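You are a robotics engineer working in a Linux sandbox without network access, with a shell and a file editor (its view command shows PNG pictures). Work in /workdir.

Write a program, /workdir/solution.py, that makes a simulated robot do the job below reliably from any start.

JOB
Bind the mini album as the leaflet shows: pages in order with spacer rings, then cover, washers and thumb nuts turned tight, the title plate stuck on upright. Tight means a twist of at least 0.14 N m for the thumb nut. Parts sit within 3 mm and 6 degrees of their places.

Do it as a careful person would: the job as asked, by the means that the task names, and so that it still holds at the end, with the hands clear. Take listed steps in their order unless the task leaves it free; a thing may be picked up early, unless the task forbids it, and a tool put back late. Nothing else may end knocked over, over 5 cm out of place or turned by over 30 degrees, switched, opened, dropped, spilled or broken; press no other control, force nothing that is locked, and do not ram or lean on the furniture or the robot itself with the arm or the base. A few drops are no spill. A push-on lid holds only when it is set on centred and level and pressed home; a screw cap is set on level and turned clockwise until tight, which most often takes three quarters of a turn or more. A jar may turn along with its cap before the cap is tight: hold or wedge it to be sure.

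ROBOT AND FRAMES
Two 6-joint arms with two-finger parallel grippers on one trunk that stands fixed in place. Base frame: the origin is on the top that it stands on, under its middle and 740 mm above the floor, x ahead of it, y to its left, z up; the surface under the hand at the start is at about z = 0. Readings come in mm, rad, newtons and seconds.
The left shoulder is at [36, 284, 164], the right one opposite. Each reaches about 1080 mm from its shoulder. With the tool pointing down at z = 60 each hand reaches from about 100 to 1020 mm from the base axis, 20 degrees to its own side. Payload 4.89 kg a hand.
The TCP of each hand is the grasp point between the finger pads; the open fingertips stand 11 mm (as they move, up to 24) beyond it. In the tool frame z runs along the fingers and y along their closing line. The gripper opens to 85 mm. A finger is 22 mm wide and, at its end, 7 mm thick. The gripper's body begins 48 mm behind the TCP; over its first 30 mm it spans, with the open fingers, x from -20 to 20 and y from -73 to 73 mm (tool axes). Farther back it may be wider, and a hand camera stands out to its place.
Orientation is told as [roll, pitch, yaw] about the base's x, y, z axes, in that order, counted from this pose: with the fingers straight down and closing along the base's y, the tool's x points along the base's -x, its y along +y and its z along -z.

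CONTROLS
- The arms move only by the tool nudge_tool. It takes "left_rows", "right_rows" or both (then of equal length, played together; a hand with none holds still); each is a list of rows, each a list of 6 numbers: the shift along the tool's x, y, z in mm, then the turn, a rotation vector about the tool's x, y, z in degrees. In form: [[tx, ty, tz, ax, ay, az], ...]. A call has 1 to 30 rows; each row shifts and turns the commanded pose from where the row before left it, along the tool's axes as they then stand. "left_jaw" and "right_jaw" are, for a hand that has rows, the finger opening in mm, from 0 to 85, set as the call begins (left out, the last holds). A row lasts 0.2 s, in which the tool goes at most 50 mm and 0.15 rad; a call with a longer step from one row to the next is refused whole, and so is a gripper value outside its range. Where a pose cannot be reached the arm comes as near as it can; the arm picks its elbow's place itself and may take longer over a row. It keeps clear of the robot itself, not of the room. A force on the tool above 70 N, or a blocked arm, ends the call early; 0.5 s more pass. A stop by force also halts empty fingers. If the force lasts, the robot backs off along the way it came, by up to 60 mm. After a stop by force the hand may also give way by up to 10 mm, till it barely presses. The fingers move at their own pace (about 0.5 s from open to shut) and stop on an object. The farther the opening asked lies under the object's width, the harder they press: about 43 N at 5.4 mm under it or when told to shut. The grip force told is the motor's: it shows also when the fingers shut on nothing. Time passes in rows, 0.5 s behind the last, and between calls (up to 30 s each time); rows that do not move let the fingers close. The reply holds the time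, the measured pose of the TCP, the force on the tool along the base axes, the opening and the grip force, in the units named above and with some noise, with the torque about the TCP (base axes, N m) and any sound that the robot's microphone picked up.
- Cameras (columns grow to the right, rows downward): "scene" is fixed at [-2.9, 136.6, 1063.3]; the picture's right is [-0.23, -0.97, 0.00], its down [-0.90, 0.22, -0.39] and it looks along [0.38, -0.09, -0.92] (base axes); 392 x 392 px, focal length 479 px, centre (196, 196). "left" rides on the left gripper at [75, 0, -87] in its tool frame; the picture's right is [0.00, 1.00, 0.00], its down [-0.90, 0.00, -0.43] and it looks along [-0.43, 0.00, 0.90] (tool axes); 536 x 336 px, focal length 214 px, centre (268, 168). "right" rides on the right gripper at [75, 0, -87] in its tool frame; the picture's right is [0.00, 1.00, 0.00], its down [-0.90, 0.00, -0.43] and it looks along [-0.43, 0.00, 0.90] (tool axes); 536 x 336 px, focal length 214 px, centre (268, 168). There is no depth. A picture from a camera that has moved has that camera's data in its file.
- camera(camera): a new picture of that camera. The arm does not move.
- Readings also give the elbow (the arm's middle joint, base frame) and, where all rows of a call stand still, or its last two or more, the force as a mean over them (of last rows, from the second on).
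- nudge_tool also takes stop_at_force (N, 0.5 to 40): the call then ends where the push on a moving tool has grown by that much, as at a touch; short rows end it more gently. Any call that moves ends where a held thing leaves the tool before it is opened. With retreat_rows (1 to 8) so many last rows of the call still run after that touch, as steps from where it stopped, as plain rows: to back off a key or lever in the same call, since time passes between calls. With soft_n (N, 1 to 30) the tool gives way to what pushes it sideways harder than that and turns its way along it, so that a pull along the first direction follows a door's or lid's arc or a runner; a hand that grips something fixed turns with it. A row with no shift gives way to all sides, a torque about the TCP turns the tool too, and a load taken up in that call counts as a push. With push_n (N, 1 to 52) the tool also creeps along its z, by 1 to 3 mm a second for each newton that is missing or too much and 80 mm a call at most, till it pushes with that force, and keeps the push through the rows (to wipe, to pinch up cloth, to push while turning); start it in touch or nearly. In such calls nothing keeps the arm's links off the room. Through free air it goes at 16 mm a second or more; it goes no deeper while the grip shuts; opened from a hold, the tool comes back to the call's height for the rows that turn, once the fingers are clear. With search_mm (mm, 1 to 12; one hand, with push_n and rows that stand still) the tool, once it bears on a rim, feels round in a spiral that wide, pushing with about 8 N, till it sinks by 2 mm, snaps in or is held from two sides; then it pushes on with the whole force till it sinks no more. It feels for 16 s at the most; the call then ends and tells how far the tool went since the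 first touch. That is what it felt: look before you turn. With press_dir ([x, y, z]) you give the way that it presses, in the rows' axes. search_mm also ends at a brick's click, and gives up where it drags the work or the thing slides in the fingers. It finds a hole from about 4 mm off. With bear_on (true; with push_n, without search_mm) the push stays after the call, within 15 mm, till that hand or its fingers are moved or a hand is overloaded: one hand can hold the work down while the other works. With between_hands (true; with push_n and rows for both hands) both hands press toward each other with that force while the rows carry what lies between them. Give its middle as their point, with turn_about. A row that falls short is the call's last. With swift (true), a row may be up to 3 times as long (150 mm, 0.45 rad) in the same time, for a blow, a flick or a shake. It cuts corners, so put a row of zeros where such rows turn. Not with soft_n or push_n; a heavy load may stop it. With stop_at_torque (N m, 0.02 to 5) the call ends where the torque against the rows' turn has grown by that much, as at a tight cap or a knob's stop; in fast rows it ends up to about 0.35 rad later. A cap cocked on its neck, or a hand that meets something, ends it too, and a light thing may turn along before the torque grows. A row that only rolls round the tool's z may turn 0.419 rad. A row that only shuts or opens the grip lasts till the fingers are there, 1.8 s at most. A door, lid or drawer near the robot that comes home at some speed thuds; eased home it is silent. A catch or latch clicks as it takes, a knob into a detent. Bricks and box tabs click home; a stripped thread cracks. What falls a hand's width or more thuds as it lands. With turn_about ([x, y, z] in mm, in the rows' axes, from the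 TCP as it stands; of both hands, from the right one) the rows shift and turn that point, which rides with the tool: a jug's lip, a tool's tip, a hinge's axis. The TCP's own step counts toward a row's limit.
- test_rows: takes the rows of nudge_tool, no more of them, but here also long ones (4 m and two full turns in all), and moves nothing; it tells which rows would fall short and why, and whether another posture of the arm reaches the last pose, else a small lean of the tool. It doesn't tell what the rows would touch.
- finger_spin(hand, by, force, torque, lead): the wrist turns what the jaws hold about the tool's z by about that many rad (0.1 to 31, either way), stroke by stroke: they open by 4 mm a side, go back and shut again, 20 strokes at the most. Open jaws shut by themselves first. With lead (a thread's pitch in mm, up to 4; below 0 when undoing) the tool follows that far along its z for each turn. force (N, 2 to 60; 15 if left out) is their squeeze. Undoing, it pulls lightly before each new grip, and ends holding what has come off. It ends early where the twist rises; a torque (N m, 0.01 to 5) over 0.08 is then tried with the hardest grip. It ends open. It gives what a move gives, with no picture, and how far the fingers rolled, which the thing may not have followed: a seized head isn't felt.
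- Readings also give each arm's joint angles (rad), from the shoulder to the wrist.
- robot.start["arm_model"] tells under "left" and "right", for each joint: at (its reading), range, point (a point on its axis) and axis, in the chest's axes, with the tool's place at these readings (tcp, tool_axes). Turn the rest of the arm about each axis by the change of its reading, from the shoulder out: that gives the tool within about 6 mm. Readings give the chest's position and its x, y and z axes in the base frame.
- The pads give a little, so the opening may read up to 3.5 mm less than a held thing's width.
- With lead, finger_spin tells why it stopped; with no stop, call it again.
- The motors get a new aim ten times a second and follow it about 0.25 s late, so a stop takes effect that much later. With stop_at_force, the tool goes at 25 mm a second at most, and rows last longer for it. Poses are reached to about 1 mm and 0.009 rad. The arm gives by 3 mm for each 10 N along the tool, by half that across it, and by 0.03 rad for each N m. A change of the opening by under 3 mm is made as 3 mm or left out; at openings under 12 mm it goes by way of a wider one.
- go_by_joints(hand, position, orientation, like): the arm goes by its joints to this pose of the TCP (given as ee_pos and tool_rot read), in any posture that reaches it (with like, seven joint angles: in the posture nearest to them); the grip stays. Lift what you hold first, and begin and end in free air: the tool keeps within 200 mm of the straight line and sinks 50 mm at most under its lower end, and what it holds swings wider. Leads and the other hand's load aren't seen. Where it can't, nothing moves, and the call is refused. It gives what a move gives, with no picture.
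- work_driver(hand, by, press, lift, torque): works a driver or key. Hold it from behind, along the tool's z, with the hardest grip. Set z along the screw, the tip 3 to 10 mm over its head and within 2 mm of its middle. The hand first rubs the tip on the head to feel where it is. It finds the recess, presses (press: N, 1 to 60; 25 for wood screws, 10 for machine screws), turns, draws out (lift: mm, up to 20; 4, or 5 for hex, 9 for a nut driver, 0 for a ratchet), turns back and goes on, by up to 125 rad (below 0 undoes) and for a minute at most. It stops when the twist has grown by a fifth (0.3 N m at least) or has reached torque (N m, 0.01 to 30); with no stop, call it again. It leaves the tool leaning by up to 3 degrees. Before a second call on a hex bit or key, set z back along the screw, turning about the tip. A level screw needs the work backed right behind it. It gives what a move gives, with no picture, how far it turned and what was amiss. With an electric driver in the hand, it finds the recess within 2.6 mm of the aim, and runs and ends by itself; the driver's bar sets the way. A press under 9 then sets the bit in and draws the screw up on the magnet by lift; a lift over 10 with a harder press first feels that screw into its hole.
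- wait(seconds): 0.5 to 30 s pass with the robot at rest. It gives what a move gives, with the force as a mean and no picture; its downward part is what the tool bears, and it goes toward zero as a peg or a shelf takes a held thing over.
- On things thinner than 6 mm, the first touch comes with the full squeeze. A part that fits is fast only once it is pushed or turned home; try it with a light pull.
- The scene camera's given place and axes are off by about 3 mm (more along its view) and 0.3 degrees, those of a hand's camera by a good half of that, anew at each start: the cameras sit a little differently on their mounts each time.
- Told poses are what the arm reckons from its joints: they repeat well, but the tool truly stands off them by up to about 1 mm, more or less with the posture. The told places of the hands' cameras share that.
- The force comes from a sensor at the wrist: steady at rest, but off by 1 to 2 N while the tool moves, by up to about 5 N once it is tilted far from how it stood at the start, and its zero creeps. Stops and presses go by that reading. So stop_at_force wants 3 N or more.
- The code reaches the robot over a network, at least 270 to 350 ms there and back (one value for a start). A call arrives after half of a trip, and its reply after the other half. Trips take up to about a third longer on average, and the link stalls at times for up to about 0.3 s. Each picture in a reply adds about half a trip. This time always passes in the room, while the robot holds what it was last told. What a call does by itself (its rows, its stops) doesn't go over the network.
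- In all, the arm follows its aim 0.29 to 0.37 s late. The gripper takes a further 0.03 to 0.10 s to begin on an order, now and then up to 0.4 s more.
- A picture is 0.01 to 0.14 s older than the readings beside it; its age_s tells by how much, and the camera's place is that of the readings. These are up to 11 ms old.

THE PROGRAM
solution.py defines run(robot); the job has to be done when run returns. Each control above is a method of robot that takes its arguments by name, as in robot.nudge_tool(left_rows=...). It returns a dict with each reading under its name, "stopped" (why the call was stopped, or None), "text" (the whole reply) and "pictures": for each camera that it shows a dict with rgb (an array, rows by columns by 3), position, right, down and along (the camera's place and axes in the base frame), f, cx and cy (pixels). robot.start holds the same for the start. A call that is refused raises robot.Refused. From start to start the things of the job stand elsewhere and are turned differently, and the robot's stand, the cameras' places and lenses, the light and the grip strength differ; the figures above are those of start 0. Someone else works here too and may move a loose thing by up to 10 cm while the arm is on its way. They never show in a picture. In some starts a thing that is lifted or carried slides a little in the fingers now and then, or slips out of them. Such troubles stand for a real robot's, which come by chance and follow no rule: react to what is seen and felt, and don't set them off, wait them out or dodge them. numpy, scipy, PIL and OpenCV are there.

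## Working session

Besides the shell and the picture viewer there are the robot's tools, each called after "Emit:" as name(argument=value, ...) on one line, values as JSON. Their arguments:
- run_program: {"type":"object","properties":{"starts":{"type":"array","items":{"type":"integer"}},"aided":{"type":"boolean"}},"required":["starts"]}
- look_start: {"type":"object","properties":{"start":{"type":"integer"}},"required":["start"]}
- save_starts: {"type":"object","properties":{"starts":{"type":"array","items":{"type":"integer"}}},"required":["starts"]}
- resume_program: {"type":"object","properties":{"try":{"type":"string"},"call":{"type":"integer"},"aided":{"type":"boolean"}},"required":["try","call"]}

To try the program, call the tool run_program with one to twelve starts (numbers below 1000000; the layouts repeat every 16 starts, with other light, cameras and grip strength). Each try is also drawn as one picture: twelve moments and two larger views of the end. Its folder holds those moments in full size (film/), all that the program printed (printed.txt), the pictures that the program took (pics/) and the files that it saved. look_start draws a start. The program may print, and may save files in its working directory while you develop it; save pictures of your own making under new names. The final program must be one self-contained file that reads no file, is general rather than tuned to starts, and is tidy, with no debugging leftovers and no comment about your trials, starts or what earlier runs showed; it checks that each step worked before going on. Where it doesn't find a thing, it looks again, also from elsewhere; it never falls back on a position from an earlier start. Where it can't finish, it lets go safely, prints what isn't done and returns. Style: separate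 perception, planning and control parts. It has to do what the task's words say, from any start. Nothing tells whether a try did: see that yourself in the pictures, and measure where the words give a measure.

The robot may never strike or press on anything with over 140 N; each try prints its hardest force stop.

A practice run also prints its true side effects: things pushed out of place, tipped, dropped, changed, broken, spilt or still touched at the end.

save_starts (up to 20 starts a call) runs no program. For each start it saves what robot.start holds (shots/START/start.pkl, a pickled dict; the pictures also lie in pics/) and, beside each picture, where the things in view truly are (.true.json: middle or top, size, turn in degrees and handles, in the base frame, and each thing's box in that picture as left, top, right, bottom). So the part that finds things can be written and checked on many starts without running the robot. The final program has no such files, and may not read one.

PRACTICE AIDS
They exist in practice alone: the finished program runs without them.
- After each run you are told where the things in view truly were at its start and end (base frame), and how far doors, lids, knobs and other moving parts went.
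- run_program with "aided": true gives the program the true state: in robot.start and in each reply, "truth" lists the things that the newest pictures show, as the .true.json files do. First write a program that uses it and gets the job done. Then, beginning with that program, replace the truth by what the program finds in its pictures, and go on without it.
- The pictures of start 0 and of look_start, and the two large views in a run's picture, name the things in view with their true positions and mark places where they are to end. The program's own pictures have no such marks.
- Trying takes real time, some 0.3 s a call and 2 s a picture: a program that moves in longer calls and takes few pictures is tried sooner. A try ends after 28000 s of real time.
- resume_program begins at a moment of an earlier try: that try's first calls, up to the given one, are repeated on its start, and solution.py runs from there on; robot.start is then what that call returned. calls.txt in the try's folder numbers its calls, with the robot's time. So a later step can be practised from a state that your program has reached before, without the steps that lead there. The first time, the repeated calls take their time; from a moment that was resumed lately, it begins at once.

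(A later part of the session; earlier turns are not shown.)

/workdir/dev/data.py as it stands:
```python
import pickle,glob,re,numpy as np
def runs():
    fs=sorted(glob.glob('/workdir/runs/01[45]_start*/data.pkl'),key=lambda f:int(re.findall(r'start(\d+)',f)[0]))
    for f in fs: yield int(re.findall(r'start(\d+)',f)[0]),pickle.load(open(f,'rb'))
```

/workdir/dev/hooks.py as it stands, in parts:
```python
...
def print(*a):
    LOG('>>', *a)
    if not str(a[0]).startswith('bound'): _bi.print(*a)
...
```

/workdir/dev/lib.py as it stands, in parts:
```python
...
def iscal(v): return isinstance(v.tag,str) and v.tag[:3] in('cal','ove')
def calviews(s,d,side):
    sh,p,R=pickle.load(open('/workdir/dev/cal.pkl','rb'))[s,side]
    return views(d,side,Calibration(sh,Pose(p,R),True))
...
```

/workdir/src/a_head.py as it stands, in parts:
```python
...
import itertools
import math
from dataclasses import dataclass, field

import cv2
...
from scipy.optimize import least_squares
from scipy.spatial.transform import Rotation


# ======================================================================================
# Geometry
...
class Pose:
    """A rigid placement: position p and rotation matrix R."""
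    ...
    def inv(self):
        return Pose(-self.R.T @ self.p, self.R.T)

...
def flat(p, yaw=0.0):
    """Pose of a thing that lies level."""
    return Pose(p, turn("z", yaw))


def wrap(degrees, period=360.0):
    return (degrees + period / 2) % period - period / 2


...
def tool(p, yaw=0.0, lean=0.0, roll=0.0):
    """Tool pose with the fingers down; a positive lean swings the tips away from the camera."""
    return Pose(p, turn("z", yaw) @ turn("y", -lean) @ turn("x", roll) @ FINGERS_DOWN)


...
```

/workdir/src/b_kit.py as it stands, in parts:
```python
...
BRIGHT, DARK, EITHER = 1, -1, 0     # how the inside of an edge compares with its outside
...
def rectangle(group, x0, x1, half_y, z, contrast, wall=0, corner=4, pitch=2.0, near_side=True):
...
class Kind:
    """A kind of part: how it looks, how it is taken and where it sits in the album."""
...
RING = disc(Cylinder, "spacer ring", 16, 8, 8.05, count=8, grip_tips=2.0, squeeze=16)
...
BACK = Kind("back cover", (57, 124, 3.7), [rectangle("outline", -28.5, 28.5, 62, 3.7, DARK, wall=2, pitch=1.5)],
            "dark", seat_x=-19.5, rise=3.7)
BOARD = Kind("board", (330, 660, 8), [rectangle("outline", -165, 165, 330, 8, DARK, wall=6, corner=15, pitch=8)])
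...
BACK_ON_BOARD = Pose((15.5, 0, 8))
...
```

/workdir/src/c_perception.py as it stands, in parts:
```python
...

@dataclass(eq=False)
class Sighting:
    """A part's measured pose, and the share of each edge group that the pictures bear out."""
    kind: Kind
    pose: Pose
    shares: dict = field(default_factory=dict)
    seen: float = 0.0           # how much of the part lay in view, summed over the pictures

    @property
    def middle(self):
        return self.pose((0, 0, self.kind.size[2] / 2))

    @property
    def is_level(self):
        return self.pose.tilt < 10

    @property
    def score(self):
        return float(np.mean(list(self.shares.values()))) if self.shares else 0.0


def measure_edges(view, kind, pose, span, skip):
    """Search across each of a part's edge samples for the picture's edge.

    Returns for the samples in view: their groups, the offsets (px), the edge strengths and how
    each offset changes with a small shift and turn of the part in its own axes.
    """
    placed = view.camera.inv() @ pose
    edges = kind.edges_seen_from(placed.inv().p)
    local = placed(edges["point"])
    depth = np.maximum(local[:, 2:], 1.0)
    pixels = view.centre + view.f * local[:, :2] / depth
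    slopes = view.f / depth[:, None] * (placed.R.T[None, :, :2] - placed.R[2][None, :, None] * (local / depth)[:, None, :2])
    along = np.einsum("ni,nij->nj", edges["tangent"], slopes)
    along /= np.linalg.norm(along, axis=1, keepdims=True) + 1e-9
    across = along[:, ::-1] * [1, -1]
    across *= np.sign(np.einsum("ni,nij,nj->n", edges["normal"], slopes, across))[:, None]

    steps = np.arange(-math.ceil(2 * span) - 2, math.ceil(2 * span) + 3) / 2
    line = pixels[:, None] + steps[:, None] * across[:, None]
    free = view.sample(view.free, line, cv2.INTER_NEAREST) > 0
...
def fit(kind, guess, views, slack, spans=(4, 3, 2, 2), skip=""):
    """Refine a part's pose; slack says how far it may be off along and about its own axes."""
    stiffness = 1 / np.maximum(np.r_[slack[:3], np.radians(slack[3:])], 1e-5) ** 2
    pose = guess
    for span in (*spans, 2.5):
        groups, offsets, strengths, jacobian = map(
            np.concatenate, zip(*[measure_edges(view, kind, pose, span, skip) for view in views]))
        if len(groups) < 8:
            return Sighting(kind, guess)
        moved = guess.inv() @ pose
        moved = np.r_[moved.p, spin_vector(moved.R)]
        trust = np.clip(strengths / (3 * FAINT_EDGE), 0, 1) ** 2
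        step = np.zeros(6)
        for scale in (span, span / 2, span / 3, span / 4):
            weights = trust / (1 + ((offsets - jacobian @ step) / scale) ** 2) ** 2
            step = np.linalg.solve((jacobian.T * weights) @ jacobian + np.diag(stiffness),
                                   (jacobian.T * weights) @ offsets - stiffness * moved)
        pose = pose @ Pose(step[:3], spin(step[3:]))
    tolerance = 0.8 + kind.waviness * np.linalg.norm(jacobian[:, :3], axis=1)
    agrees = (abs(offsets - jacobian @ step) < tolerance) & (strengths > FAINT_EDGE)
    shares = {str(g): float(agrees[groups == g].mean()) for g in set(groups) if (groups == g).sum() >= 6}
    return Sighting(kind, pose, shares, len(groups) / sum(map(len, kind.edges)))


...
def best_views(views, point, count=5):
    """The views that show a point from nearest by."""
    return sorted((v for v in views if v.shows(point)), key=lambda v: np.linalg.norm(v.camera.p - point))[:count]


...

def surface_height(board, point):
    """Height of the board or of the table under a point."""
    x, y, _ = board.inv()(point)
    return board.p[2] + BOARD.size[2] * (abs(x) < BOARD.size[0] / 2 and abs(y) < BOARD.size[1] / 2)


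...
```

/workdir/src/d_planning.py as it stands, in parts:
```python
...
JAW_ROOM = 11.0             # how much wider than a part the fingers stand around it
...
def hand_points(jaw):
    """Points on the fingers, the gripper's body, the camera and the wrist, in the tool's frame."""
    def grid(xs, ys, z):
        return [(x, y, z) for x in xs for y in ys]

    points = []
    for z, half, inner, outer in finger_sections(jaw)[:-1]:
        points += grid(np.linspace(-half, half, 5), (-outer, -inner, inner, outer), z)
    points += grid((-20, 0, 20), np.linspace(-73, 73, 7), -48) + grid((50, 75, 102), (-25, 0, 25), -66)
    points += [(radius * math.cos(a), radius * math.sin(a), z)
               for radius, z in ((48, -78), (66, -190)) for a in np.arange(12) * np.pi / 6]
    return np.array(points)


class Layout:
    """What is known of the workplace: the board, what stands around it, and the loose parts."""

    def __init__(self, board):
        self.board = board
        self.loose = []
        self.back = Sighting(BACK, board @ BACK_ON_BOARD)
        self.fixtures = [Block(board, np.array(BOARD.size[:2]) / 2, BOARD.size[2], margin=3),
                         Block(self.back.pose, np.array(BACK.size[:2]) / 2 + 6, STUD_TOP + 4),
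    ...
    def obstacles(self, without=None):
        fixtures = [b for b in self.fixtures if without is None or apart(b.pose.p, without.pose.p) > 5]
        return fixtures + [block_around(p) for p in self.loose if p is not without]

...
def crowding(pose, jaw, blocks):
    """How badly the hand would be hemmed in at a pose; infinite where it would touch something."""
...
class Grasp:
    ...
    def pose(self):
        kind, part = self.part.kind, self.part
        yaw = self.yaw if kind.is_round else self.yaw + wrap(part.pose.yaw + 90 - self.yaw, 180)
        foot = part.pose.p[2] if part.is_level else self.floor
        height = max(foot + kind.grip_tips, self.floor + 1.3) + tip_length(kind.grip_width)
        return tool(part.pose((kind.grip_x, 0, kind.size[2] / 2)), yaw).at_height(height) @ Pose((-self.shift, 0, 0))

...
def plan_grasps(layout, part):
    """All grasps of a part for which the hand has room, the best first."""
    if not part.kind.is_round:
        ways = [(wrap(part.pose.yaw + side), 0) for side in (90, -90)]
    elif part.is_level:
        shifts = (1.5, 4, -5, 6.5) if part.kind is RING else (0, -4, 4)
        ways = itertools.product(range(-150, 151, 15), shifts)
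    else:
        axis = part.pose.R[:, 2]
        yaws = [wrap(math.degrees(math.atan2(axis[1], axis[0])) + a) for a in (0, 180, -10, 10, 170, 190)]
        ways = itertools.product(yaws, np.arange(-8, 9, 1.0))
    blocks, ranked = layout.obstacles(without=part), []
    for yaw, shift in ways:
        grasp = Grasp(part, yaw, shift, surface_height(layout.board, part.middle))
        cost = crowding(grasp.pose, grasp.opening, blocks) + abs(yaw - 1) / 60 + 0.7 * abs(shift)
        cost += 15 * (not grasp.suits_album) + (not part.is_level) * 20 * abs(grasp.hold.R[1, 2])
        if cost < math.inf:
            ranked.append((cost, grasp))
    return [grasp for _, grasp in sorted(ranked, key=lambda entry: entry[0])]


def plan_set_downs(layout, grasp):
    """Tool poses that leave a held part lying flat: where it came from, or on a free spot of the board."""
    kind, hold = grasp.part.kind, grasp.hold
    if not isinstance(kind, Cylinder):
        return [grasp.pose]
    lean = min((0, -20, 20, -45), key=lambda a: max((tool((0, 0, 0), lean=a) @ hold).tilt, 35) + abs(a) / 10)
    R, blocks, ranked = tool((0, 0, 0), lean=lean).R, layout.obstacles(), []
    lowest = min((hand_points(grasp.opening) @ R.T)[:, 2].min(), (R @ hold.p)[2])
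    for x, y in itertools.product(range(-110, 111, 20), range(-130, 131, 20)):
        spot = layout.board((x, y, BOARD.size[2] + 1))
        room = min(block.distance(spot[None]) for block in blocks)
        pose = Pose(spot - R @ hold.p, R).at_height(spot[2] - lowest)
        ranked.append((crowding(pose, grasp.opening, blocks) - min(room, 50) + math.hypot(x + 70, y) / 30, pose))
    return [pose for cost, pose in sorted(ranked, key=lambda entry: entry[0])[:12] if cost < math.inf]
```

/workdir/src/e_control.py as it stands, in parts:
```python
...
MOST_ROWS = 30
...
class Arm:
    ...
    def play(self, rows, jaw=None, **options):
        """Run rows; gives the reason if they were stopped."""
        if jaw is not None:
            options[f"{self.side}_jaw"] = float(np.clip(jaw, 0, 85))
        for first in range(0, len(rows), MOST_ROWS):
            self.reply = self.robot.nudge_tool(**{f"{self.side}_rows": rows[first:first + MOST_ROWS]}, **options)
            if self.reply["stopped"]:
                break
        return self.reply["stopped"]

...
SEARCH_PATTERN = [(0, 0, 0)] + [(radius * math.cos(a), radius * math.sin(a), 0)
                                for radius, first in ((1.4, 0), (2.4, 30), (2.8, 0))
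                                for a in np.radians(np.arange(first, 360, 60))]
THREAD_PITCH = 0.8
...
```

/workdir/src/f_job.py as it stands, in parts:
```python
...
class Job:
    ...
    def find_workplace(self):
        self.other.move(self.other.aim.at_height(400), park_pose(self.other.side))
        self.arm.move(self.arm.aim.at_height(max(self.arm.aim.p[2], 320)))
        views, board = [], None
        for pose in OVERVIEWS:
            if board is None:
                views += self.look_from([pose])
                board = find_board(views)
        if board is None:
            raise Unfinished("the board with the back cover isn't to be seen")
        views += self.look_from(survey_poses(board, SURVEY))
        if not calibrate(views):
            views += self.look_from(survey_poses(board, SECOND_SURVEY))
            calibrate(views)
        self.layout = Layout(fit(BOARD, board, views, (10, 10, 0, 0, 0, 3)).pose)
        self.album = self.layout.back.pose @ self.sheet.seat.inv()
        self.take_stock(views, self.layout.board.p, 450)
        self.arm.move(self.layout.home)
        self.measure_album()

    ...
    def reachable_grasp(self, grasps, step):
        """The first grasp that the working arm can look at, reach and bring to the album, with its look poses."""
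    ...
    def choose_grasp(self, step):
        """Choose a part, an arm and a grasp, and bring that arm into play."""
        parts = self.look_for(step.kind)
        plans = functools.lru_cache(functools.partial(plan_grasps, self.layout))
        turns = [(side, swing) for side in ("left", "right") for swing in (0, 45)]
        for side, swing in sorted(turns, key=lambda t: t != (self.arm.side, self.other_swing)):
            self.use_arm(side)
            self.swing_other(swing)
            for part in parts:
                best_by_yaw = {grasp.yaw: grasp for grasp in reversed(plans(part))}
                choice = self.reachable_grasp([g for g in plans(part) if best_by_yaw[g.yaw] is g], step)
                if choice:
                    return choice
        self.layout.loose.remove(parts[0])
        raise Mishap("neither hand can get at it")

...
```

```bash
            press_on(self.arm, Pose(top, self.arm.aim.R))

    def bind(self, step):
        """Bring a part to its seat and see that it is there, mending mishaps on the way."""
        has_failed = False
        for _ in range(ATTEMPTS):
            try:
                if has_failed:
                    self.recover()
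                self.fetch(step)
                if not self.grasp.suits_album:
                    raise Mishap("it has to be laid down and taken anew")
                self.put_on(step)
                if self.is_bound(step):
                    print(f"bound: {step}")
                    return
                raise Mishap("it isn't seen on its seat")
            except Mishap as mishap:
                print(f"{step}: {mishap}")
                has_failed = True
        raise Unfinished(f"the {step} couldn't be bound")

    def withdraw(self):
        """Let go of whatever is held and take the hand clear of the work."""
        if self.layout:
            if self.grasp and is_gripping(self.arm, self.grasp.part.kind):
                self.set_down()
            self.travel(self.layout.home + (0, 0, 100), jaw=60)


def run(robot):
    job = Job(robot)
    for stage in (job.run, job.withdraw):
        try:
            stage()
        except (Unfinished, Mishap, robot.Refused) as reason:
            print(f"Stopped: {reason}")
    print("Not done: " + "; ".join(map(str, job.to_do)) if job.to_do else "The album is bound.")
E
cat > dev/hooks.py <<'E'


# ---- development hooks ----
import pickle as _pk, builtins as _bi, traceback as _tb, time as _time
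np.set_printoptions(suppress=True, linewidth=250, precision=2)
_f = open('log.txt', 'w'); _D = []; _J = {}
def LOG(*a): _bi.print(f"[{_J.get('t',0):6.1f}]", *a, file=_f, flush=True)
def print(*a):
    LOG('>>', *a)
    if not str(a[0]).startswith('bound'): _bi.print(*a)
def _extra(o): return [l[:110] for l in o['text'].split('\n') if not l.startswith(('time_s', 'left', 'right', 'chest'))]
def _state(a): return f"{a.side[0]} p{a.pose.p} aim{a.aim.p} yaw {a.pose.yaw:.1f} F{a.reading('ft_force')} Tz {a.reading('torque')[2]} w {a.opening} g {a.reading('grip_force')}"
def _wrap(owner, name, after):
    old = getattr(owner, name) if owner else globals()[name]
    def new(*a, **k):
        r = old(*a, **k); after(r, *a, **k); return r
    setattr(owner, name, new) if owner else globals().__setitem__(name, new)
def _look(self):
    o = self.robot.camera(camera=self.side); p = o['pictures'][self.side]
    v = View(p, self.pose.p, self.opening, self.calibration); v.truth = o.get('truth', []); v.n = len(_D)
    c = self.calibration
    _D.append(dict(side=self.side, pic=p, truth=v.truth, jaw=self.opening, tool=(self.pose.p, self.pose.R), t=_J.get('t'), cal=(c.shift, c.mount.p, c.mount.R), tag=_tb.extract_stack()[-2].name))
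    if c.done and np.abs(v.tcp - v.tool.p).max() > 0.35: LOG('shift', v.n, v.tcp - v.tool.p)
    return v
Arm.look = _look
def _played(r, a, rows, jaw=None, **k):
    _J['t'] = a.reply['time_s']; e = [l for l in _extra(a.reply) if 'as much' not in l]
    if e: LOG('   text', _state(a), e)
_wrap(Arm, 'play', _played)
_wrap(Arm, 'lower', lambda r, a, z, **k: r and LOG(f'   touch to {z:.1f}', _state(a)))
_wrap(Arm, 'push', lambda r, a, rows, f: LOG(f'   push {f}', _state(a)))
_wrap(Arm, 'spin_nut', lambda r, a, p: LOG('   spin', _state(a), _extra(a.reply)))
_wrap(None, 'take', lambda r, a, g: LOG('   took', g.part.kind.name, f'shift {g.shift}', _state(a), 'want', g.pose.p))
_wrap(None, 'calibrate', lambda r, V: LOG('calibrate', r, len(V), V[0].calibration.shift, V[0].calibration.mount.p, np.degrees(spin_vector(V[0].calibration.mount.R))))
def _true(V, p):
    T = [t for v in V[-1:] for t in v.truth if np.linalg.norm(np.array(t['centre']) - p) < 9]
    return [(t['name'][-4:], t['centre'], t['yaw'], t['tilt']) for t in T]
def _s(s): return f"{s.kind.name} {s.middle} yaw {s.pose.yaw:.1f} tilt {s.pose.tilt:.0f} { {k: round(v, 2) for k, v in sorted(s.shares.items())} } seen {s.seen:.1f}"
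_wrap(None, 'fit_again', lambda r, p, V, *a: LOG(f'   again #{V[-1].n}', _s(r), 'moved', r.middle - p.middle, _true(V, r.middle)))
def _inhand(r, k, h, v):
    _D[v.n]['hold'] = (k.name, h.p, h.R)
    LOG(f'   inhand #{v.n}', k.name, r.pose.p - h.p, f'{np.degrees(spin_vector(h.R.T @ r.pose.R))[2]:.2f}', {k: round(v, 2) for k, v in r.shares.items()}, f'{r.seen:.2f}', (v.tool @ r.pose)((0, 0, k.size[2] / 2)), _true([v], (v.tool @ h).p))
_wrap(None, 'fit_in_hand', _inhand)
_fit = fit
def fit(kind, guess, views, slack, spans=(4, 3, 2, 2), skip=""):
    r = _fit(kind, guess, views, slack, spans, skip)
    if skip:
        LOG(f'   seated #{views[-1].n}', _s(r), 'off', r.pose.p - guess.p, _true(views, r.middle))
        _D[views[-1].n].setdefault('seated', []).append((kind.name, guess.p, guess.R))
    return r
_wrap(Job, 'take_stock', lambda r, j, *a: LOG('stock', [(p.kind.name[-4:], *map(int, p.middle), round(p.score, 2), int(p.pose.tilt)) for p in j.layout.loose], 'missing', [k.name for k in j.missing_kinds()]))
_tt = twist_tight
def twist_tight(arm, pose):
    tw = []; op = arm.play
    def play(rows, *a, **k):
        r = op(rows, *a, **k); tw.append((round(arm.pose.yaw), arm.reading('torque')[2])); return r
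    arm.play = play
    try: r = _tt(arm, pose)
    finally: del arm.play
    LOG('   twist', round(r, 3), tw); return r
_run = run
def run(robot):
    try: _run(robot)
    except Exception:
        LOG(_tb.format_exc()); raise
    finally:
        for d in _D: d['pic'] = dict(d['pic'], rgb=cv2.imencode('.png', np.uint8(d['pic']['rgb']))[1])
        _pk.dump(_D, open('views.pkl', 'wb')); LOG('end, cpu', _time.process_time())
E
cat > build.sh <<'E'
#!/bin/bash
# ./build.sh [dev [extra files]]
cd /workdir; cat src/[a-z]_*.py > solution.py
if [ "$1" = dev ]; then shift; cat dev/hooks.py "$@" >> solution.py; fi
python -c "import ast;ast.parse(open('solution.py').read())" && wc -l solution.py
E
chmod +x build.sh; ./build.sh dev
cat > dev/t3.py <<'E'
exec(open('dev/lib.py').read())
print([str(s) for s in leaflet_steps()])
for s,d in runs():
    if s not in (5,6,9,15,1): continue
    raw=views(d,'left');b0=find_board(raw[:1])
    V=[v for v in calviews(s,d,'left') if iscal(v)]
    b=fit(BOARD,b0,V,(10,10,0,0,0,3)).pose
    L=Layout(b);L.add(find_parts(V,b,LOOSE_KINDS,b.p,450,[L.back],True))
    print(s,b.p,d['B'],b.yaw)
    for p in L.loose:
        t=time.time();G=plan_grasps(L,p);t=time.time()-t
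        if not G or not p.is_level or G[0].yaw not in(0,) and p.kind.is_round or s==1:
            print('  ',p.kind.name,p.middle,int(p.pose.tilt),round(p.score,2),len(G),[(round(g.yaw),g.shift) for g in G[:4]],f'{t:.2f}s',len(search_poses(L,p.middle)), [(q.p,round(q.tilt)) for q in plan_set_downs(L,G[0])[:1]] if G else '')
E
python dev/t3.py
```

```text
1450 solution.py
['back cover at 8 mm', 'orange page at 12 mm', 'spacer ring on the left post at 15 mm', 'spacer ring on the right post at 15 mm', 'green page at 23 mm', 'spacer ring on the left post at 26 mm', 'spacer ring on the right post at 26 mm', 'yellow page at 34 mm', 'spacer ring on the left post at 36 mm', 'spacer ring on the right post at 36 mm', 'purple page at 44 mm', 'spacer ring on the left post at 47 mm', 'spacer ring on the right post at 47 mm', 'cover at 55 mm', 'washer on the left post at 59 mm', 'washer on the right post at 59 mm', 'thumb nut on the left post at 62 mm', 'thumb nut on the right post at 62 mm', 'title plate at 59 mm']
1 [353.9   84.48   0.  ] [355.  85.   8.] -0.01741270660604996
   orange page [ 370.37 -170.37   21.38] 0 0.94 2 [(-90, 0), (90, 0)] 0.01s 7 [(array([ 364.37, -170.37,   44.78]), 0)]
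   green page [265.89 340.14  20.7 ] 0 0.81 2 [(90, 0), (-90, 0)] 0.01s 7 [(array([259.89, 340.15,  44.1 ]), 0)]
   yellow page [470.93 339.89  20.61] 0 0.88 2 [(90, 0), (-90, 0)] 0.01s 7 [(array([464.93, 339.89,  44.01]), 0)]
   purple page [ 265.44 -170.22   21.86] 0 0.86 2 [(-90, 0), (90, 0)] 0.01s 7 [(array([ 259.44, -170.21,   45.26]), 0)]
   cover [ 469.96 -170.32   17.67] 0 0.89 2 [(-90, 0), (90, 0)] 0.01s 7 [(array([ 469.96, -170.32,   32.72]), 0)]
   title plate [369.55 339.41  18.56] 0 0.99 2 [(90, 0), (-90, 0)] 0.01s 7 [(array([369.55, 339.41,  41.26]), 0)]
   title plate [ 256.33 -275.08   -2.64] 0 0.69 2 [(-90, 0), (90, 0)] 0.01s 5 [(array([ 256.33, -275.08,   25.5 ]), 0)]
   title plate [322.55 439.76   4.  ] 0 0.56 0 [] 0.01s 5 
   title plate [354.84 439.81   3.85] 0 0.62 0 [] 0.01s 5 
   washer [459.65 209.48  17.13] 0 0.83 63 [(0, 0), (15, 0), (-15, 0), (30, 0)] 0.16s 6 [(array([459.65, 209.48,  39.23]), 0)]
   washer [459.67 -40.33  17.04] 0 0.88 63 [(0, 0), (15, 0), (-15, 0), (30, 0)] 0.16s 6 [(array([459.67, -40.33,  39.14]), 0)]
   spacer ring [264.67  82.83  11.44] 0 1.0 84 [(0, 1.5), (15, 1.5), (-15, 1.5), (30, 1.5)] 0.22s 7 [(array([285.38,  14.5 ,  35.5 ]), 0)]
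   spacer ring [361.87 204.64  11.62] 0 0.99 77 [(0, 1.5), (45, 1.5), (60, 1.5), (-60, 1.5)] 0.14s 7 [(array([285.38,  14.5 ,  35.5 ]), 0)]
   spacer ring [400.64 -25.06  11.88] 0 0.99 49 [(-45, 1.5), (-30, 1.5), (-60, 1.5), (75, 1.5)] 0.13s 7 [(array([285.38,  14.5 ,  35.5 ]), 0)]
   spacer ring [333.69 -73.02  11.94] 0 0.99 84 [(0, 1.5), (15, 1.5), (-15, 1.5), (30, 1.5)] 0.15s 7 [(array([285.38,  14.5 ,  35.5 ]), 0)]
   thumb nut [311.88 166.77  13.63] 0 0.95 29 [(-15, 0), (-30, 0), (-45, 0), (-60, 0)] 0.07s 7 [(array([283.88,  14.5 ,  36.3 ]), 0)]
   spacer ring [116.25 176.98   3.75] 0 0.93 84 [(0, 1.5), (15, 1.5), (-15, 1.5), (30, 1.5)] 0.15s 7 [(array([285.38,  14.5 ,  35.5 ]), 0)]
   thumb nut [487.78 163.69  13.37] 0 0.91 61 [(0, 0), (15, 0), (-15, 0), (30, 0)] 0.10s 4 [(array([283.88,  14.5 ,  36.3 ]), 0)]
   spacer ring [554.6  412.98   3.15] 0 0.89 84 [(-15, 1.5), (75, 1.5), (90, 1.5), (60, 1.5)] 0.15s 4 [(array([285.38,  14.5 ,  35.65]), 0)]
   spacer ring [157.35 -24.84   3.5 ] 0 0.89 84 [(0, 1.5), (15, 1.5), (-15, 1.5), (30, 1.5)] 0.20s 7 [(array([285.38,  14.5 ,  35.5 ]), 0)]
   spacer ring [ 193.55 -242.24   12.  ] 0 0.87 84 [(-60, 1.5), (-75, 1.5), (-90, 1.5), (-105, 1.5)] 0.15s 5 [(array([285.38,  14.5 ,  35.5 ]), 0)]
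   spacer ring [128.84 390.46   6.43] 50 0.65 102 [(-21, np.float64(0.0)), (-21, np.float64(1.0)), (-21, np.float64(-1.0)), (-21, np.float64(2.0))] 0.26s 6 [(array([292.75,  14.5 ,  35.14]), 20)]
   spacer ring [ 99.64 361.33   2.07] 43 0.61 102 [(-58, np.float64(0.0)), (-58, np.float64(-1.0)), (-58, np.float64(1.0)), (122, np.float64(0.0))] 0.23s 6 [(array([293.86,  14.5 ,  35.14]), 20)]
5 [304.39  84.03  -0.  ] [305.  85.   8.] 0.05287941915651712
   spacer ring [132.59 219.31   6.95] 34 0.89 6 [(0, np.float64(-8.0)), (0, np.float64(-7.0)), (-180, np.float64(8.0)), (0, np.float64(-6.0))] 0.03s 7 [(array([224.17,  73.97,  32.82]), 0)]
6 [353.4   33.52  -0.  ] [355.  35.   8.] 0.06932593684416528
   spacer ring [392.79 120.94  11.5 ] 0 1.0 10 [(90, 4), (90, 1.5), (75, 4), (-90, -5)] 0.04s 7 [(array([247.46, -16.61,  35.5 ]), 0)]
   spacer ring [423.88 -36.83  11.21] 0 1.0 22 [(-15, 1.5), (0, 4), (-15, 4), (-30, 1.5)] 0.07s 7 [(array([244.96, -16.61,  35.59]), 0)]
   spacer ring [183.    80.59   6.9 ] 40 0.89 0 [] 0.02s 7 
9 [305.08  34.32  -0.  ] [305.  35.   8.] -0.0019286942179014388
   spacer ring [523.8  329.44   3.61] 0 0.86 68 [(60, 1.5), (75, 1.5), (0, 1.5), (45, 1.5)] 0.20s 3 [(array([236.58,  24.32,  35.5 ]), 0)]
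   thumb nut [ 500.53 -223.71    6.1 ] 0 0.85 25 [(30, 0), (45, 0), (60, 0), (-90, 0)] 0.09s 4 [(array([235.08,  24.32,  36.3 ]), 0)]
   spacer ring [131.05  27.51   7.89] 86 0.73 20 [(1, np.float64(-5.0)), (1, np.float64(-6.0)), (1, np.float64(-7.0)), (1, np.float64(-8.0))] 0.07s 7 [(array([207.35, -75.68,  33.62]), 45)]
15 [354.46  84.77  -0.  ] [355.  85.   8.] 0.014883187815135757
   spacer ring [375.98 173.33  11.73] 0 0.99 11 [(90, 4), (90, 1.5), (75, 4), (-90, -5)] 0.05s 7 [(array([288.46,  74.75,  35.5 ]), 0)]
   spacer ring [341.99 -32.05  11.74] 0 0.98 64 [(45, 1.5), (60, 1.5), (-60, 1.5), (75, 1.5)] 0.15s 7 [(array([285.96,  74.75,  35.5 ]), 0)]
   thumb nut [425.07 162.34  13.72] 0 0.96 23 [(15, 0), (30, 0), (45, 0), (-135, 0)] 0.07s 7 [(array([284.46,  74.75,  36.3 ]), 0)]
   thumb nut [ 633.05 -166.56    5.69] 0 0.9 0 [] 0.04s 1 
   spacer ring [184.74 275.92   8.  ] 48 0.7 2 [(0, np.float64(-8.0)), (-180, np.float64(8.0))] 0.03s 7 [(array([281.37,  74.75,  35.14]), 20)]
```

```bash
cd /workdir; cat > dev/t4.py <<'E'
exec(open('dev/lib.py').read())
res=[]
for s,d in runs():
    V=[v for v in calviews(s,d,'left') if iscal(v)]
    B=flat((*d['B'][:2],0))
    row=[]
    for wall,z in ((6,8),(8,8),(0,8)):
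        K=Kind("board", (330, 660, 8), [rectangle("outline", -165, 165, 330, z, DARK, wall=wall, corner=15, pitch=8)])
        f=fit(K,B,V,(10,10,0,0,0,3));row+=[*(f.pose.p-B.p)[:2],f.score]
    f=fit(BACK,B@BACK_ON_BOARD,best_views(V,B.p,8),(3,3,0,0,0,2));row+=[*(f.pose.p-(B@BACK_ON_BOARD).p)[:2],f.score]
    A=[v for v in calviews(s,d,'left') if v.tag=='album']
    f=fit(BACK,B@BACK_ON_BOARD,A,(3,3,0,0,0,2));row+=[*(f.pose.p-(B@BACK_ON_BOARD).p)[:2],f.score]
    res.append(row)
res=np.array(res);print(res.mean(0));print(res.std(0))
E
python dev/t4.py
```

```text
Traceback (most recent call last):
  File "/workdir/dev/t4.py", line 12, in <module>
    f=fit(BACK,B@BACK_ON_BOARD,A,(3,3,0,0,0,2));row+=[*(f.pose.p-(B@BACK_ON_BOARD).p)[:2],f.score]
  File "/workdir/src/c_perception.py", line 209, in fit
    groups, offsets, strengths, jacobian = map(
    ^^^^^^^^^^^^^^^^^^^^^^^^^^^^^^^^^^^^
ValueError: not enough values to unpack (expected 4, got 0)
```

```bash
cd /workdir; python - <<'E'
s=open('src/c_perception.py').read()
s=s.replace('''    pose = guess
    for span in (*spans, 2.5):''','''    pose = guess
    if not views:
        return Sighting(kind, guess)
    for span in (*spans, 2.5):''')
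open('src/c_perception.py','w').write(s)
E
sed -i 's/    res.append(row)/    if A: res.append(row)/' dev/t4.py; python dev/t4.py
```

```text
[-0.71 -0.82  0.69 -0.71 -0.82  0.69 -0.71 -0.82  0.69  0.11 -0.04  0.8  -0.03 -0.14  0.79]
[0.68 0.46 0.13 0.68 0.46 0.13 0.68 0.46 0.13 0.39 0.24 0.05 0.48 0.27 0.05]
```

```bash
cd /workdir; python - <<'E'
s=open('src/c_perception.py').read()
s=s.replace('''def surface_height(''','''def refine_board(board, views):
    """The board's heading from its long edges, and its place from the crisper outline of the back cover."""
    board = fit(BOARD, board, views, (10, 10, 0, 0, 0, 3)).pose
    back = fit(BACK, board @ BACK_ON_BOARD, best_views(views, board.p, 8), (3, 3, 0, 0, 0, 0))
    return back.pose @ BACK_ON_BOARD.inv()


def surface_height(''')
open('src/c_perception.py','w').write(s)
s=open('src/f_job.py').read()
s=s.replace("Layout(fit(BOARD, board, views, (10, 10, 0, 0, 0, 3)).pose)","Layout(refine_board(board, views))")
s=s.replace("best_by_yaw = {grasp.yaw: grasp for grasp in reversed(plans(part))}\n                choice = self.reachable_grasp([g for g in plans(part) if best_by_yaw[g.yaw] is g], step)",
"choice = self.reachable_grasp(plans(part), step)")
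open('src/f_job.py','w').write(s)
s=open('src/d_planning.py').read()
a=s.index('@dataclass(eq=False)\nclass Grasp');b=s.index('def plan_set_downs')
s=s[:a]+'''@dataclass(eq=False)
class Grasp:
    """A way to take a part: the tool's yaw and lean, and how far toward the camera the part lies in the fingers."""
    part: Sighting
    floor: float
    yaw: float
    lean: float = 0.0
    shift: float = 0.0

    @property
    def opening(self):
        return self.part.kind.grip_width + JAW_ROOM

    @property
    def pose(self):
        kind, part = self.part.kind, self.part
        yaw = self.yaw if kind.is_round else self.yaw + wrap(part.pose.yaw + 90 - self.yaw, 180)
        middle = tool(part.pose((kind.grip_x, 0, kind.size[2] / 2)), yaw, self.lean)
        pose = middle @ Pose((-self.shift, 0, 0))
        tips = max((part.pose.p[2] if part.is_level else self.floor) + kind.grip_tips, self.floor + 1.3)
        return pose @ Pose((0, 0, (tips - lowest_point(pose, kind.grip_width)) / pose.R[2, 2]))

    @property
    def hold(self):
        """The part's pose in the tool's frame; a round part that lies level is counted as turned with the tool."""
        part = self.part
        return self.pose.inv() @ (flat(part.pose.p, self.yaw) if part.kind.is_round and part.is_level else part.pose)

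    @property
    def suits_album(self):
        """A ring has to sit toward the pads' front edge, which else would meet the page's photo."""
        is_centred = 1 <= self.shift <= 4 if self.part.kind is RING else self.shift == 0
        return is_centred and self.part.is_level and self.lean == 0

    def look_poses(self, is_cramped):
        return [self.pose @ Pose((0 if is_cramped else -45, 0, -95)), self.pose + (0, 0, 35)]


def plan_grasps(layout, part):
    """For each yaw and lean that leaves the hand room, the best grasp of a part; the best of all first."""
    if not part.kind.is_round:
        headings, shifts = [(wrap(part.pose.yaw + side), 0) for side in (90, -90)], (0,)
    elif part.is_level:
        leans = (0, -18, 18) if isinstance(part.kind, Cylinder) else (0,)
        headings = [(yaw, lean) for lean in leans for yaw in range(-150, 151, 30 if lean else 15)]
        shifts = (1.5, 4, -5, 6.5) if part.kind is RING else (0, -4, 4)
    else:
        axis = math.degrees(math.atan2(part.pose.R[1, 2], part.pose.R[0, 2]))
        headings = [(wrap(axis + aside + about), 0) for aside in (0, -10, 10, -20, 20) for about in (0, 180)]
        shifts = range(-8, 9)
    blocks, floor, ranked = layout.obstacles(without=part), surface_height(layout.board, part.middle), []

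    def cost(grasp):
        askew = 0 if part.is_level else 20 * abs(grasp.hold.R[1, 2])
        return (crowding(grasp.pose, grasp.opening, blocks) + abs(grasp.yaw - 1) / 60 + abs(grasp.lean) / 3
                + 0.7 * abs(grasp.shift) + 15 * (not grasp.suits_album) + askew)

    for yaw, lean in headings:
        ranked.append(min(((cost(g), g) for g in (Grasp(part, floor, yaw, lean, s) for s in shifts)), key=first))
    return [grasp for price, grasp in sorted(ranked, key=first) if price < math.inf]


'''+s[b:]
s=s.replace('''    lowest = min((hand_points(grasp.opening) @ R.T)[:, 2].min(), (R @ hold.p)[2])''','''    lowest = min(lowest_point(Pose(R=R), kind.grip_width), (R @ hold.p)[2])''')
s=s.replace("key=lambda entry: entry[0]","key=first")
s=s.replace('''class Layout:''','''def lowest_point(pose, jaw):
    return pose(hand_points(jaw))[:, 2].min()


class Layout:''')
s=s.replace("((48, -78), (66, -190))","((45, -78), (66, -190))")
open('src/d_planning.py','w').write(s)
s=open('src/a_head.py').read()
s=s.replace("import math\n","import math\nimport operator\n").replace('''from scipy.spatial.transform import Rotation
''','''from scipy.spatial.transform import Rotation

first = operator.itemgetter(0)
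''')
open('src/a_head.py','w').write(s)
s=open('src/e_control.py').read()
s=s.replace("for first in range(0, len(rows), MOST_ROWS):","for n in range(0, len(rows), MOST_ROWS):").replace("rows[first:first + MOST_ROWS]","rows[n:n + MOST_ROWS]")
s=s.replace("for radius, first in ((1.4","for radius, start in ((1.4").replace("np.arange(first, 360, 60)","np.arange(start, 360, 60)")
open('src/e_control.py','w').write(s)
E
sed -i 's/b=fit(BOARD,b0,V,(10,10,0,0,0,3)).pose/b=refine_board(b0,V)/; s/(round(g.yaw),g.shift)/(round(g.yaw),g.lean,g.shift)/; s/ or s==1:/:/' dev/t3.py; python dev/t3.py | cut -c1-200; ./build.sh dev
```

```text
['back cover at 8 mm', 'orange page at 12 mm', 'spacer ring on the left post at 15 mm', 'spacer ring on the right post at 15 mm', 'green page at 23 mm', 'spacer ring on the left post at 26 mm', 'space
1 [354.64  84.8   -0.  ] [355.  85.   8.] -0.017412350280584646
   title plate [322.55 439.76   4.  ] 0 0.56 0 [] 0.00s 5 
   title plate [354.84 439.81   3.85] 0 0.62 0 [] 0.00s 5 
   spacer ring [400.64 -25.06  11.88] 0 0.99 25 [(-45, 0, 1.5), (-60, 0, 1.5), (75, 0, 1.5), (-75, 0, 1.5)] 0.23s 7 [(array([286.12,  14.82,  35.5 ]), 0)]
   thumb nut [311.88 166.77  13.63] 0 0.95 21 [(-15, 0, 0), (0, 0, 0), (-30, 0, 0), (-45, 0, 0)] 0.16s 7 [(array([284.62,  14.82,  36.3 ]), 0)]
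   spacer ring [554.6  412.98   3.15] 0 0.89 42 [(75, 0, 1.5), (-15, 0, 1.5), (90, 0, 1.5), (105, 0, 1.5)] 0.34s 4 [(array([286.12,  14.82,  35.65]), 0)]
   spacer ring [ 193.55 -242.24   11.99] 0 0.87 43 [(-60, 0, 1.5), (-75, 0, 1.5), (-90, 0, 1.5), (-105, 0, 1.5)] 0.29s 5 [(array([286.12,  14.82,  35.5 ]), 0)]
   spacer ring [ 429.15 -299.02    5.17] 57 0.68 10 [(-119, 0, 0), (-109, 0, 0), (61, 0, 0), (-129, 0, 0)] 0.31s 4 [(array([279.78,  14.82,  35.78]), 20)]
   thumb nut [ 334.35 -307.6     9.77] 52 0.63 6 [(-66, 0, -8), (-76, 0, -6), (-56, 0, -8), (114, 0, 8)] 0.35s 4 [(array([274.23,  15.65,  35.6 ]), 20)]
   thumb nut [ 324.98 -331.18    5.46] 62 0.62 8 [(-70, 0, 7), (-80, 0, 4), (-90, 0, 1), (110, 0, -7)] 0.31s 4 [(array([279.66,  14.82,  35.6 ]), 20)]
   spacer ring [125.66 387.94   4.25] 49 0.61 10 [(-24, 0, 0), (156, 0, 0), (-14, 0, 0), (-34, 0, 0)] 0.33s 6 [(array([294.17,  14.82,  35.78]), 20)]
5 [305.11  85.05  -0.  ] [305.  85.   8.] 0.05287948865282376
   spacer ring [132.6  219.31   6.95] 34 0.89 6 [(0, 0, -7), (-180, 0, 7), (10, 0, -8), (-10, 0, -8)] 0.04s 7 [(array([225.88,  74.99,  33.5 ]), 0)]
6 [354.78  35.07  -0.  ] [355.  35.   8.] 0.0693266775342382
   spacer ring [392.79 120.94  11.5 ] 0 1.0 9 [(90, 0, 4), (-90, 0, -5), (90, -18, 1.5), (-90, 18, 1.5)] 0.04s 7 [(array([248.84, -15.07,  35.5 ]), 0)]
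   spacer ring [423.88 -36.83  11.21] 0 1.0 16 [(-15, 0, 1.5), (-30, 0, 1.5), (0, 0, 4), (150, 0, 1.5)] 0.09s 7 [(array([246.34, -15.07,  35.59]), 0)]
   spacer ring [183.    80.59   6.89] 40 0.89 4 [(5, 0, -8), (-5, 0, -8), (-175, 0, 8), (175, 0, 8)] 0.05s 7 [(array([242.62, -15.07,  35.78]), 20)]
9 [305.58  34.42  -0.  ] [305.  35.   8.] -0.0019265541348403147
   spacer ring [523.8  329.45   3.61] 0 0.86 37 [(60, 0, 1.5), (75, 0, 1.5), (0, 0, 1.5), (45, 0, 1.5)] 0.22s 3 [(array([237.08,  24.42,  35.5 ]), 0)]
   thumb nut [ 500.52 -223.71    6.11] 0 0.85 18 [(30, 0, 0), (45, 0, 0), (60, 0, 0), (-90, 0, 0)] 0.14s 4 [(array([235.58,  24.42,  36.3 ]), 0)]
   spacer ring [131.06  27.51   7.93] 86 0.73 6 [(0, 0, -5), (-180, 0, 5), (-10, 0, -8), (10, 0, -8)] 0.10s 7 [(array([207.82, -75.58,  34.1 ]), 45)]
15 [354.92  85.16  -0.  ] [355.  85.   8.] 0.01488365382512713
   spacer ring [375.98 173.33  11.73] 0 0.99 14 [(90, 0, 4), (75, 0, 4), (105, 0, 4), (-90, 0, -5)] 0.06s 7 [(array([288.92,  75.14,  35.5 ]), 0)]
   spacer ring [341.99 -32.05  11.74] 0 0.98 33 [(45, 0, 1.5), (60, 0, 1.5), (-60, 0, 1.5), (75, 0, 1.5)] 0.17s 7 [(array([286.42,  75.14,  35.5 ]), 0)]
   thumb nut [425.07 162.34  13.72] 0 0.96 19 [(15, 0, 0), (30, 0, 0), (45, 0, 0), (-135, 0, 0)] 0.13s 7 [(array([284.92,  75.14,  36.3 ]), 0)]
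   thumb nut [ 632.94 -166.51    5.8 ] 0 0.9 4 [(90, 18, 0), (60, 18, 0), (120, 18, -4), (90, 0, -4)] 0.09s 1 [(array([286.77,  75.14,  39.43]), 0)]
   spacer ring [184.73 275.93   7.99] 48 0.71 2 [(0, 0, -8), (-180, 0, 8)] 0.04s 7 [(array([281.83,  75.14,  35.78]), 20)]
1471 solution.py
```

Emit:
run_program(starts=[0,2], aided=true)

```text
start 0: the program ran to its end; ended at 615 s after 398 calls; force stops 0; side effects: none; picture: runs/016_start0/film.png
truly, at the start (base frame, mm): album page middle [370.0, -170.0, 21.0], turned -90.0 degrees; spacer ring middle [471.0, 23.0, 12.0], turned -134.0 degrees; spacer ring middle [281.0, 208.0, 12.0], turned 68.0 degrees; album page middle [265.0, 340.0, 21.0], turned -90.0 degrees; spacer ring middle [175.0, -5.0, 4.0], turned -117.0 degrees; spacer ring middle [135.0, 12.0, 4.0], turned -107.0 degrees; album page middle [470.0, 340.0, 21.0], turned -90.0 degrees; spacer ring middle [388.0, 233.0, 12.0], turned 178.0 degrees; spacer ring middle [340.0, -26.0, 12.0], turned -156.0 degrees; album page middle [265.0, -170.0, 21.0], turned -90.0 degrees; spacer ring middle [575.0, 354.0, 4.0], turned -108.0 degrees; spacer ring middle [200.0, -140.0, 12.0], turned -157.0 degrees; album front cover middle [471.0, -170.0, 18.0], turned -90.0 degrees; title plate middle [370.0, 340.0, 19.0], turned -90.0 degrees; flower washer middle [460.0, 210.0, 18.0], turned -90.0 degrees; flower washer middle [460.0, -40.0, 18.0], turned -90.0 degrees
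truly, at the end (base frame, mm): album page middle [371.0, 85.0, 17.0], turned -90.0 degrees; spacer ring middle [390.0, 44.0, 30.0], turned 68.0 degrees; album page middle [370.0, 86.0, 28.0], turned -90.0 degrees; spacer ring middle [175.0, -5.0, 4.0], turned -117.0 degrees; spacer ring middle [135.0, 12.0, 4.0], turned -107.0 degrees; album page middle [359.0, 84.0, 39.0], turned -89.0 degrees; spacer ring middle [390.0, 128.0, 30.0], turned 178.0 degrees; album page middle [265.0, -170.0, 21.0], turned -90.0 degrees; spacer ring middle [575.0, 354.0, 4.0], turned -108.0 degrees; spacer ring middle [200.0, -140.0, 12.0], turned -157.0 degrees; album front cover middle [471.0, -170.0, 18.0], turned -90.0 degrees; title plate middle [370.0, 340.0, 19.0], turned -90.0 degrees; flower washer middle [460.0, 210.0, 18.0], turned -90.0 degrees; flower washer middle [460.0, -40.0, 18.0], turned -90.0 degrees; thumb nut middle [470.0, 145.0, 14.0], turned -90.0 degrees; thumb nut middle [347.0, 235.0, 14.0], turned -70.0 degrees
yellow page at 34 mm: it has shifted in the fingers
yellow page at 34 mm: the right arm stopped: stopped in row 1 (right hand): the held thing left the tool; the commanded pose is now the measured one
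Stopped: no loose yellow page is to be seen
Not done: yellow page at 34 mm; spacer ring on the left post at 36 mm; spacer ring on the right post at 36 mm; purple page at 44 mm; spacer ring on the left post at 47 mm; spacer ring on the right post at 47 mm; cover at 55 mm; washer on the left post at 59 mm; washer on the right post at 59 mm; thumb nut on the left post at 62 mm; thumb nut on the right post at 62 mm; title plate at 59 mm

start 2: the program ran to its end; ended at 1674 s after 1020 calls; force stops 0; side effects: none; picture: runs/016_start2/film.png
truly, at the start (base frame, mm): album page middle [320.0, -170.0, 21.0], turned -90.0 degrees; spacer ring middle [208.0, -84.0, 12.0], turned 87.0 degrees; spacer ring middle [217.0, 39.0, 12.0], turned -77.0 degrees; album page middle [215.0, 340.0, 21.0], turned -90.0 degrees; spacer ring middle [142.0, 93.0, 12.0], turned 106.0 degrees; album page middle [420.0, 340.0, 21.0], turned -90.0 degrees; spacer ring middle [360.0, -8.0, 12.0], turned 126.0 degrees; spacer ring middle [56.0, 158.0, 4.0], turned 90.0 degrees; album page middle [215.0, -170.0, 21.0], turned -90.0 degrees; spacer ring middle [309.0, 286.0, 12.0], turned -108.0 degrees; spacer ring middle [215.0, 170.0, 12.0], turned -32.0 degrees; album front cover middle [421.0, -170.0, 18.0], turned -90.0 degrees; title plate middle [320.0, 340.0, 19.0], turned -90.0 degrees; flower washer middle [410.0, 210.0, 18.0], turned -90.0 degrees; flower washer middle [410.0, -40.0, 18.0], turned -90.0 degrees; thumb nut middle [393.0, 248.0, 14.0], turned -95.0 degrees
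truly, at the end (base frame, mm): album page middle [320.0, 89.0, 17.0], turned -90.0 degrees; album page middle [321.0, 89.0, 28.0], turned -90.0 degrees; album page middle [321.0, 89.0, 39.0], turned -90.0 degrees; album page middle [321.0, 89.0, 50.0], turned -90.0 degrees; album front cover middle [321.0, 89.0, 57.0], turned -90.0 degrees; title plate middle [320.0, 343.0, 19.0], turned -90.0 degrees; flower washer middle [340.0, 131.0, 60.0], turned -86.0 degrees; flower washer middle [398.0, -16.0, 10.0], turned 2.0 degrees; thumb nut middle [393.0, 251.0, 14.0], turned -96.0 degrees; thumb nut middle [397.0, 126.0, 14.0], turned -84.0 degrees; album back cover middle [321.0, 89.0, 40.0], turned -90.0 degrees; album project board middle [305.0, 88.0, 8.0], turned -90.0 degrees; album leaflet middle [566.0, 85.0, 133.0], turned -90.0 degrees
purple page at 44 mm: the right arm stopped: stopped in row 13 (right hand): the arm was blocked; the commanded pose is now the measured one
spacer ring on the left post at 47 mm: the fingers didn't close on it
spacer ring on the left post at 47 mm: the left arm stopped: it fell short
spacer ring on the left post at 47 mm: the fingers didn't close on it
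spacer ring on the left post at 47 mm: it has shifted in the fingers
washer on the left post at 59 mm: the fingers didn't close on it
washer on the left post at 59 mm: it stuck on the posts
washer on the left post at 59 mm: it stuck on the posts
washer on the left post at 59 mm: the fingers didn't close on it
washer on the left post at 59 mm: it has shifted in the fingers
washer on the left post at 59 mm: it has shifted in the fingers
washer on the left post at 59 mm: the left arm stopped: stopped in row 3 (left hand): the held thing left the tool; the commanded pose is now the measured one
washer on the left post at 59 mm: it stuck on the posts
washer on the left post at 59 mm: the fingers didn't close on it
Stopped: the washer on the left post at 59 mm couldn't be bound
Not done: washer on the left post at 59 mm; washer on the right post at 59 mm; thumb nut on the left post at 62 mm; thumb nut on the right post at 62 mm; title plate at 59 mm
```

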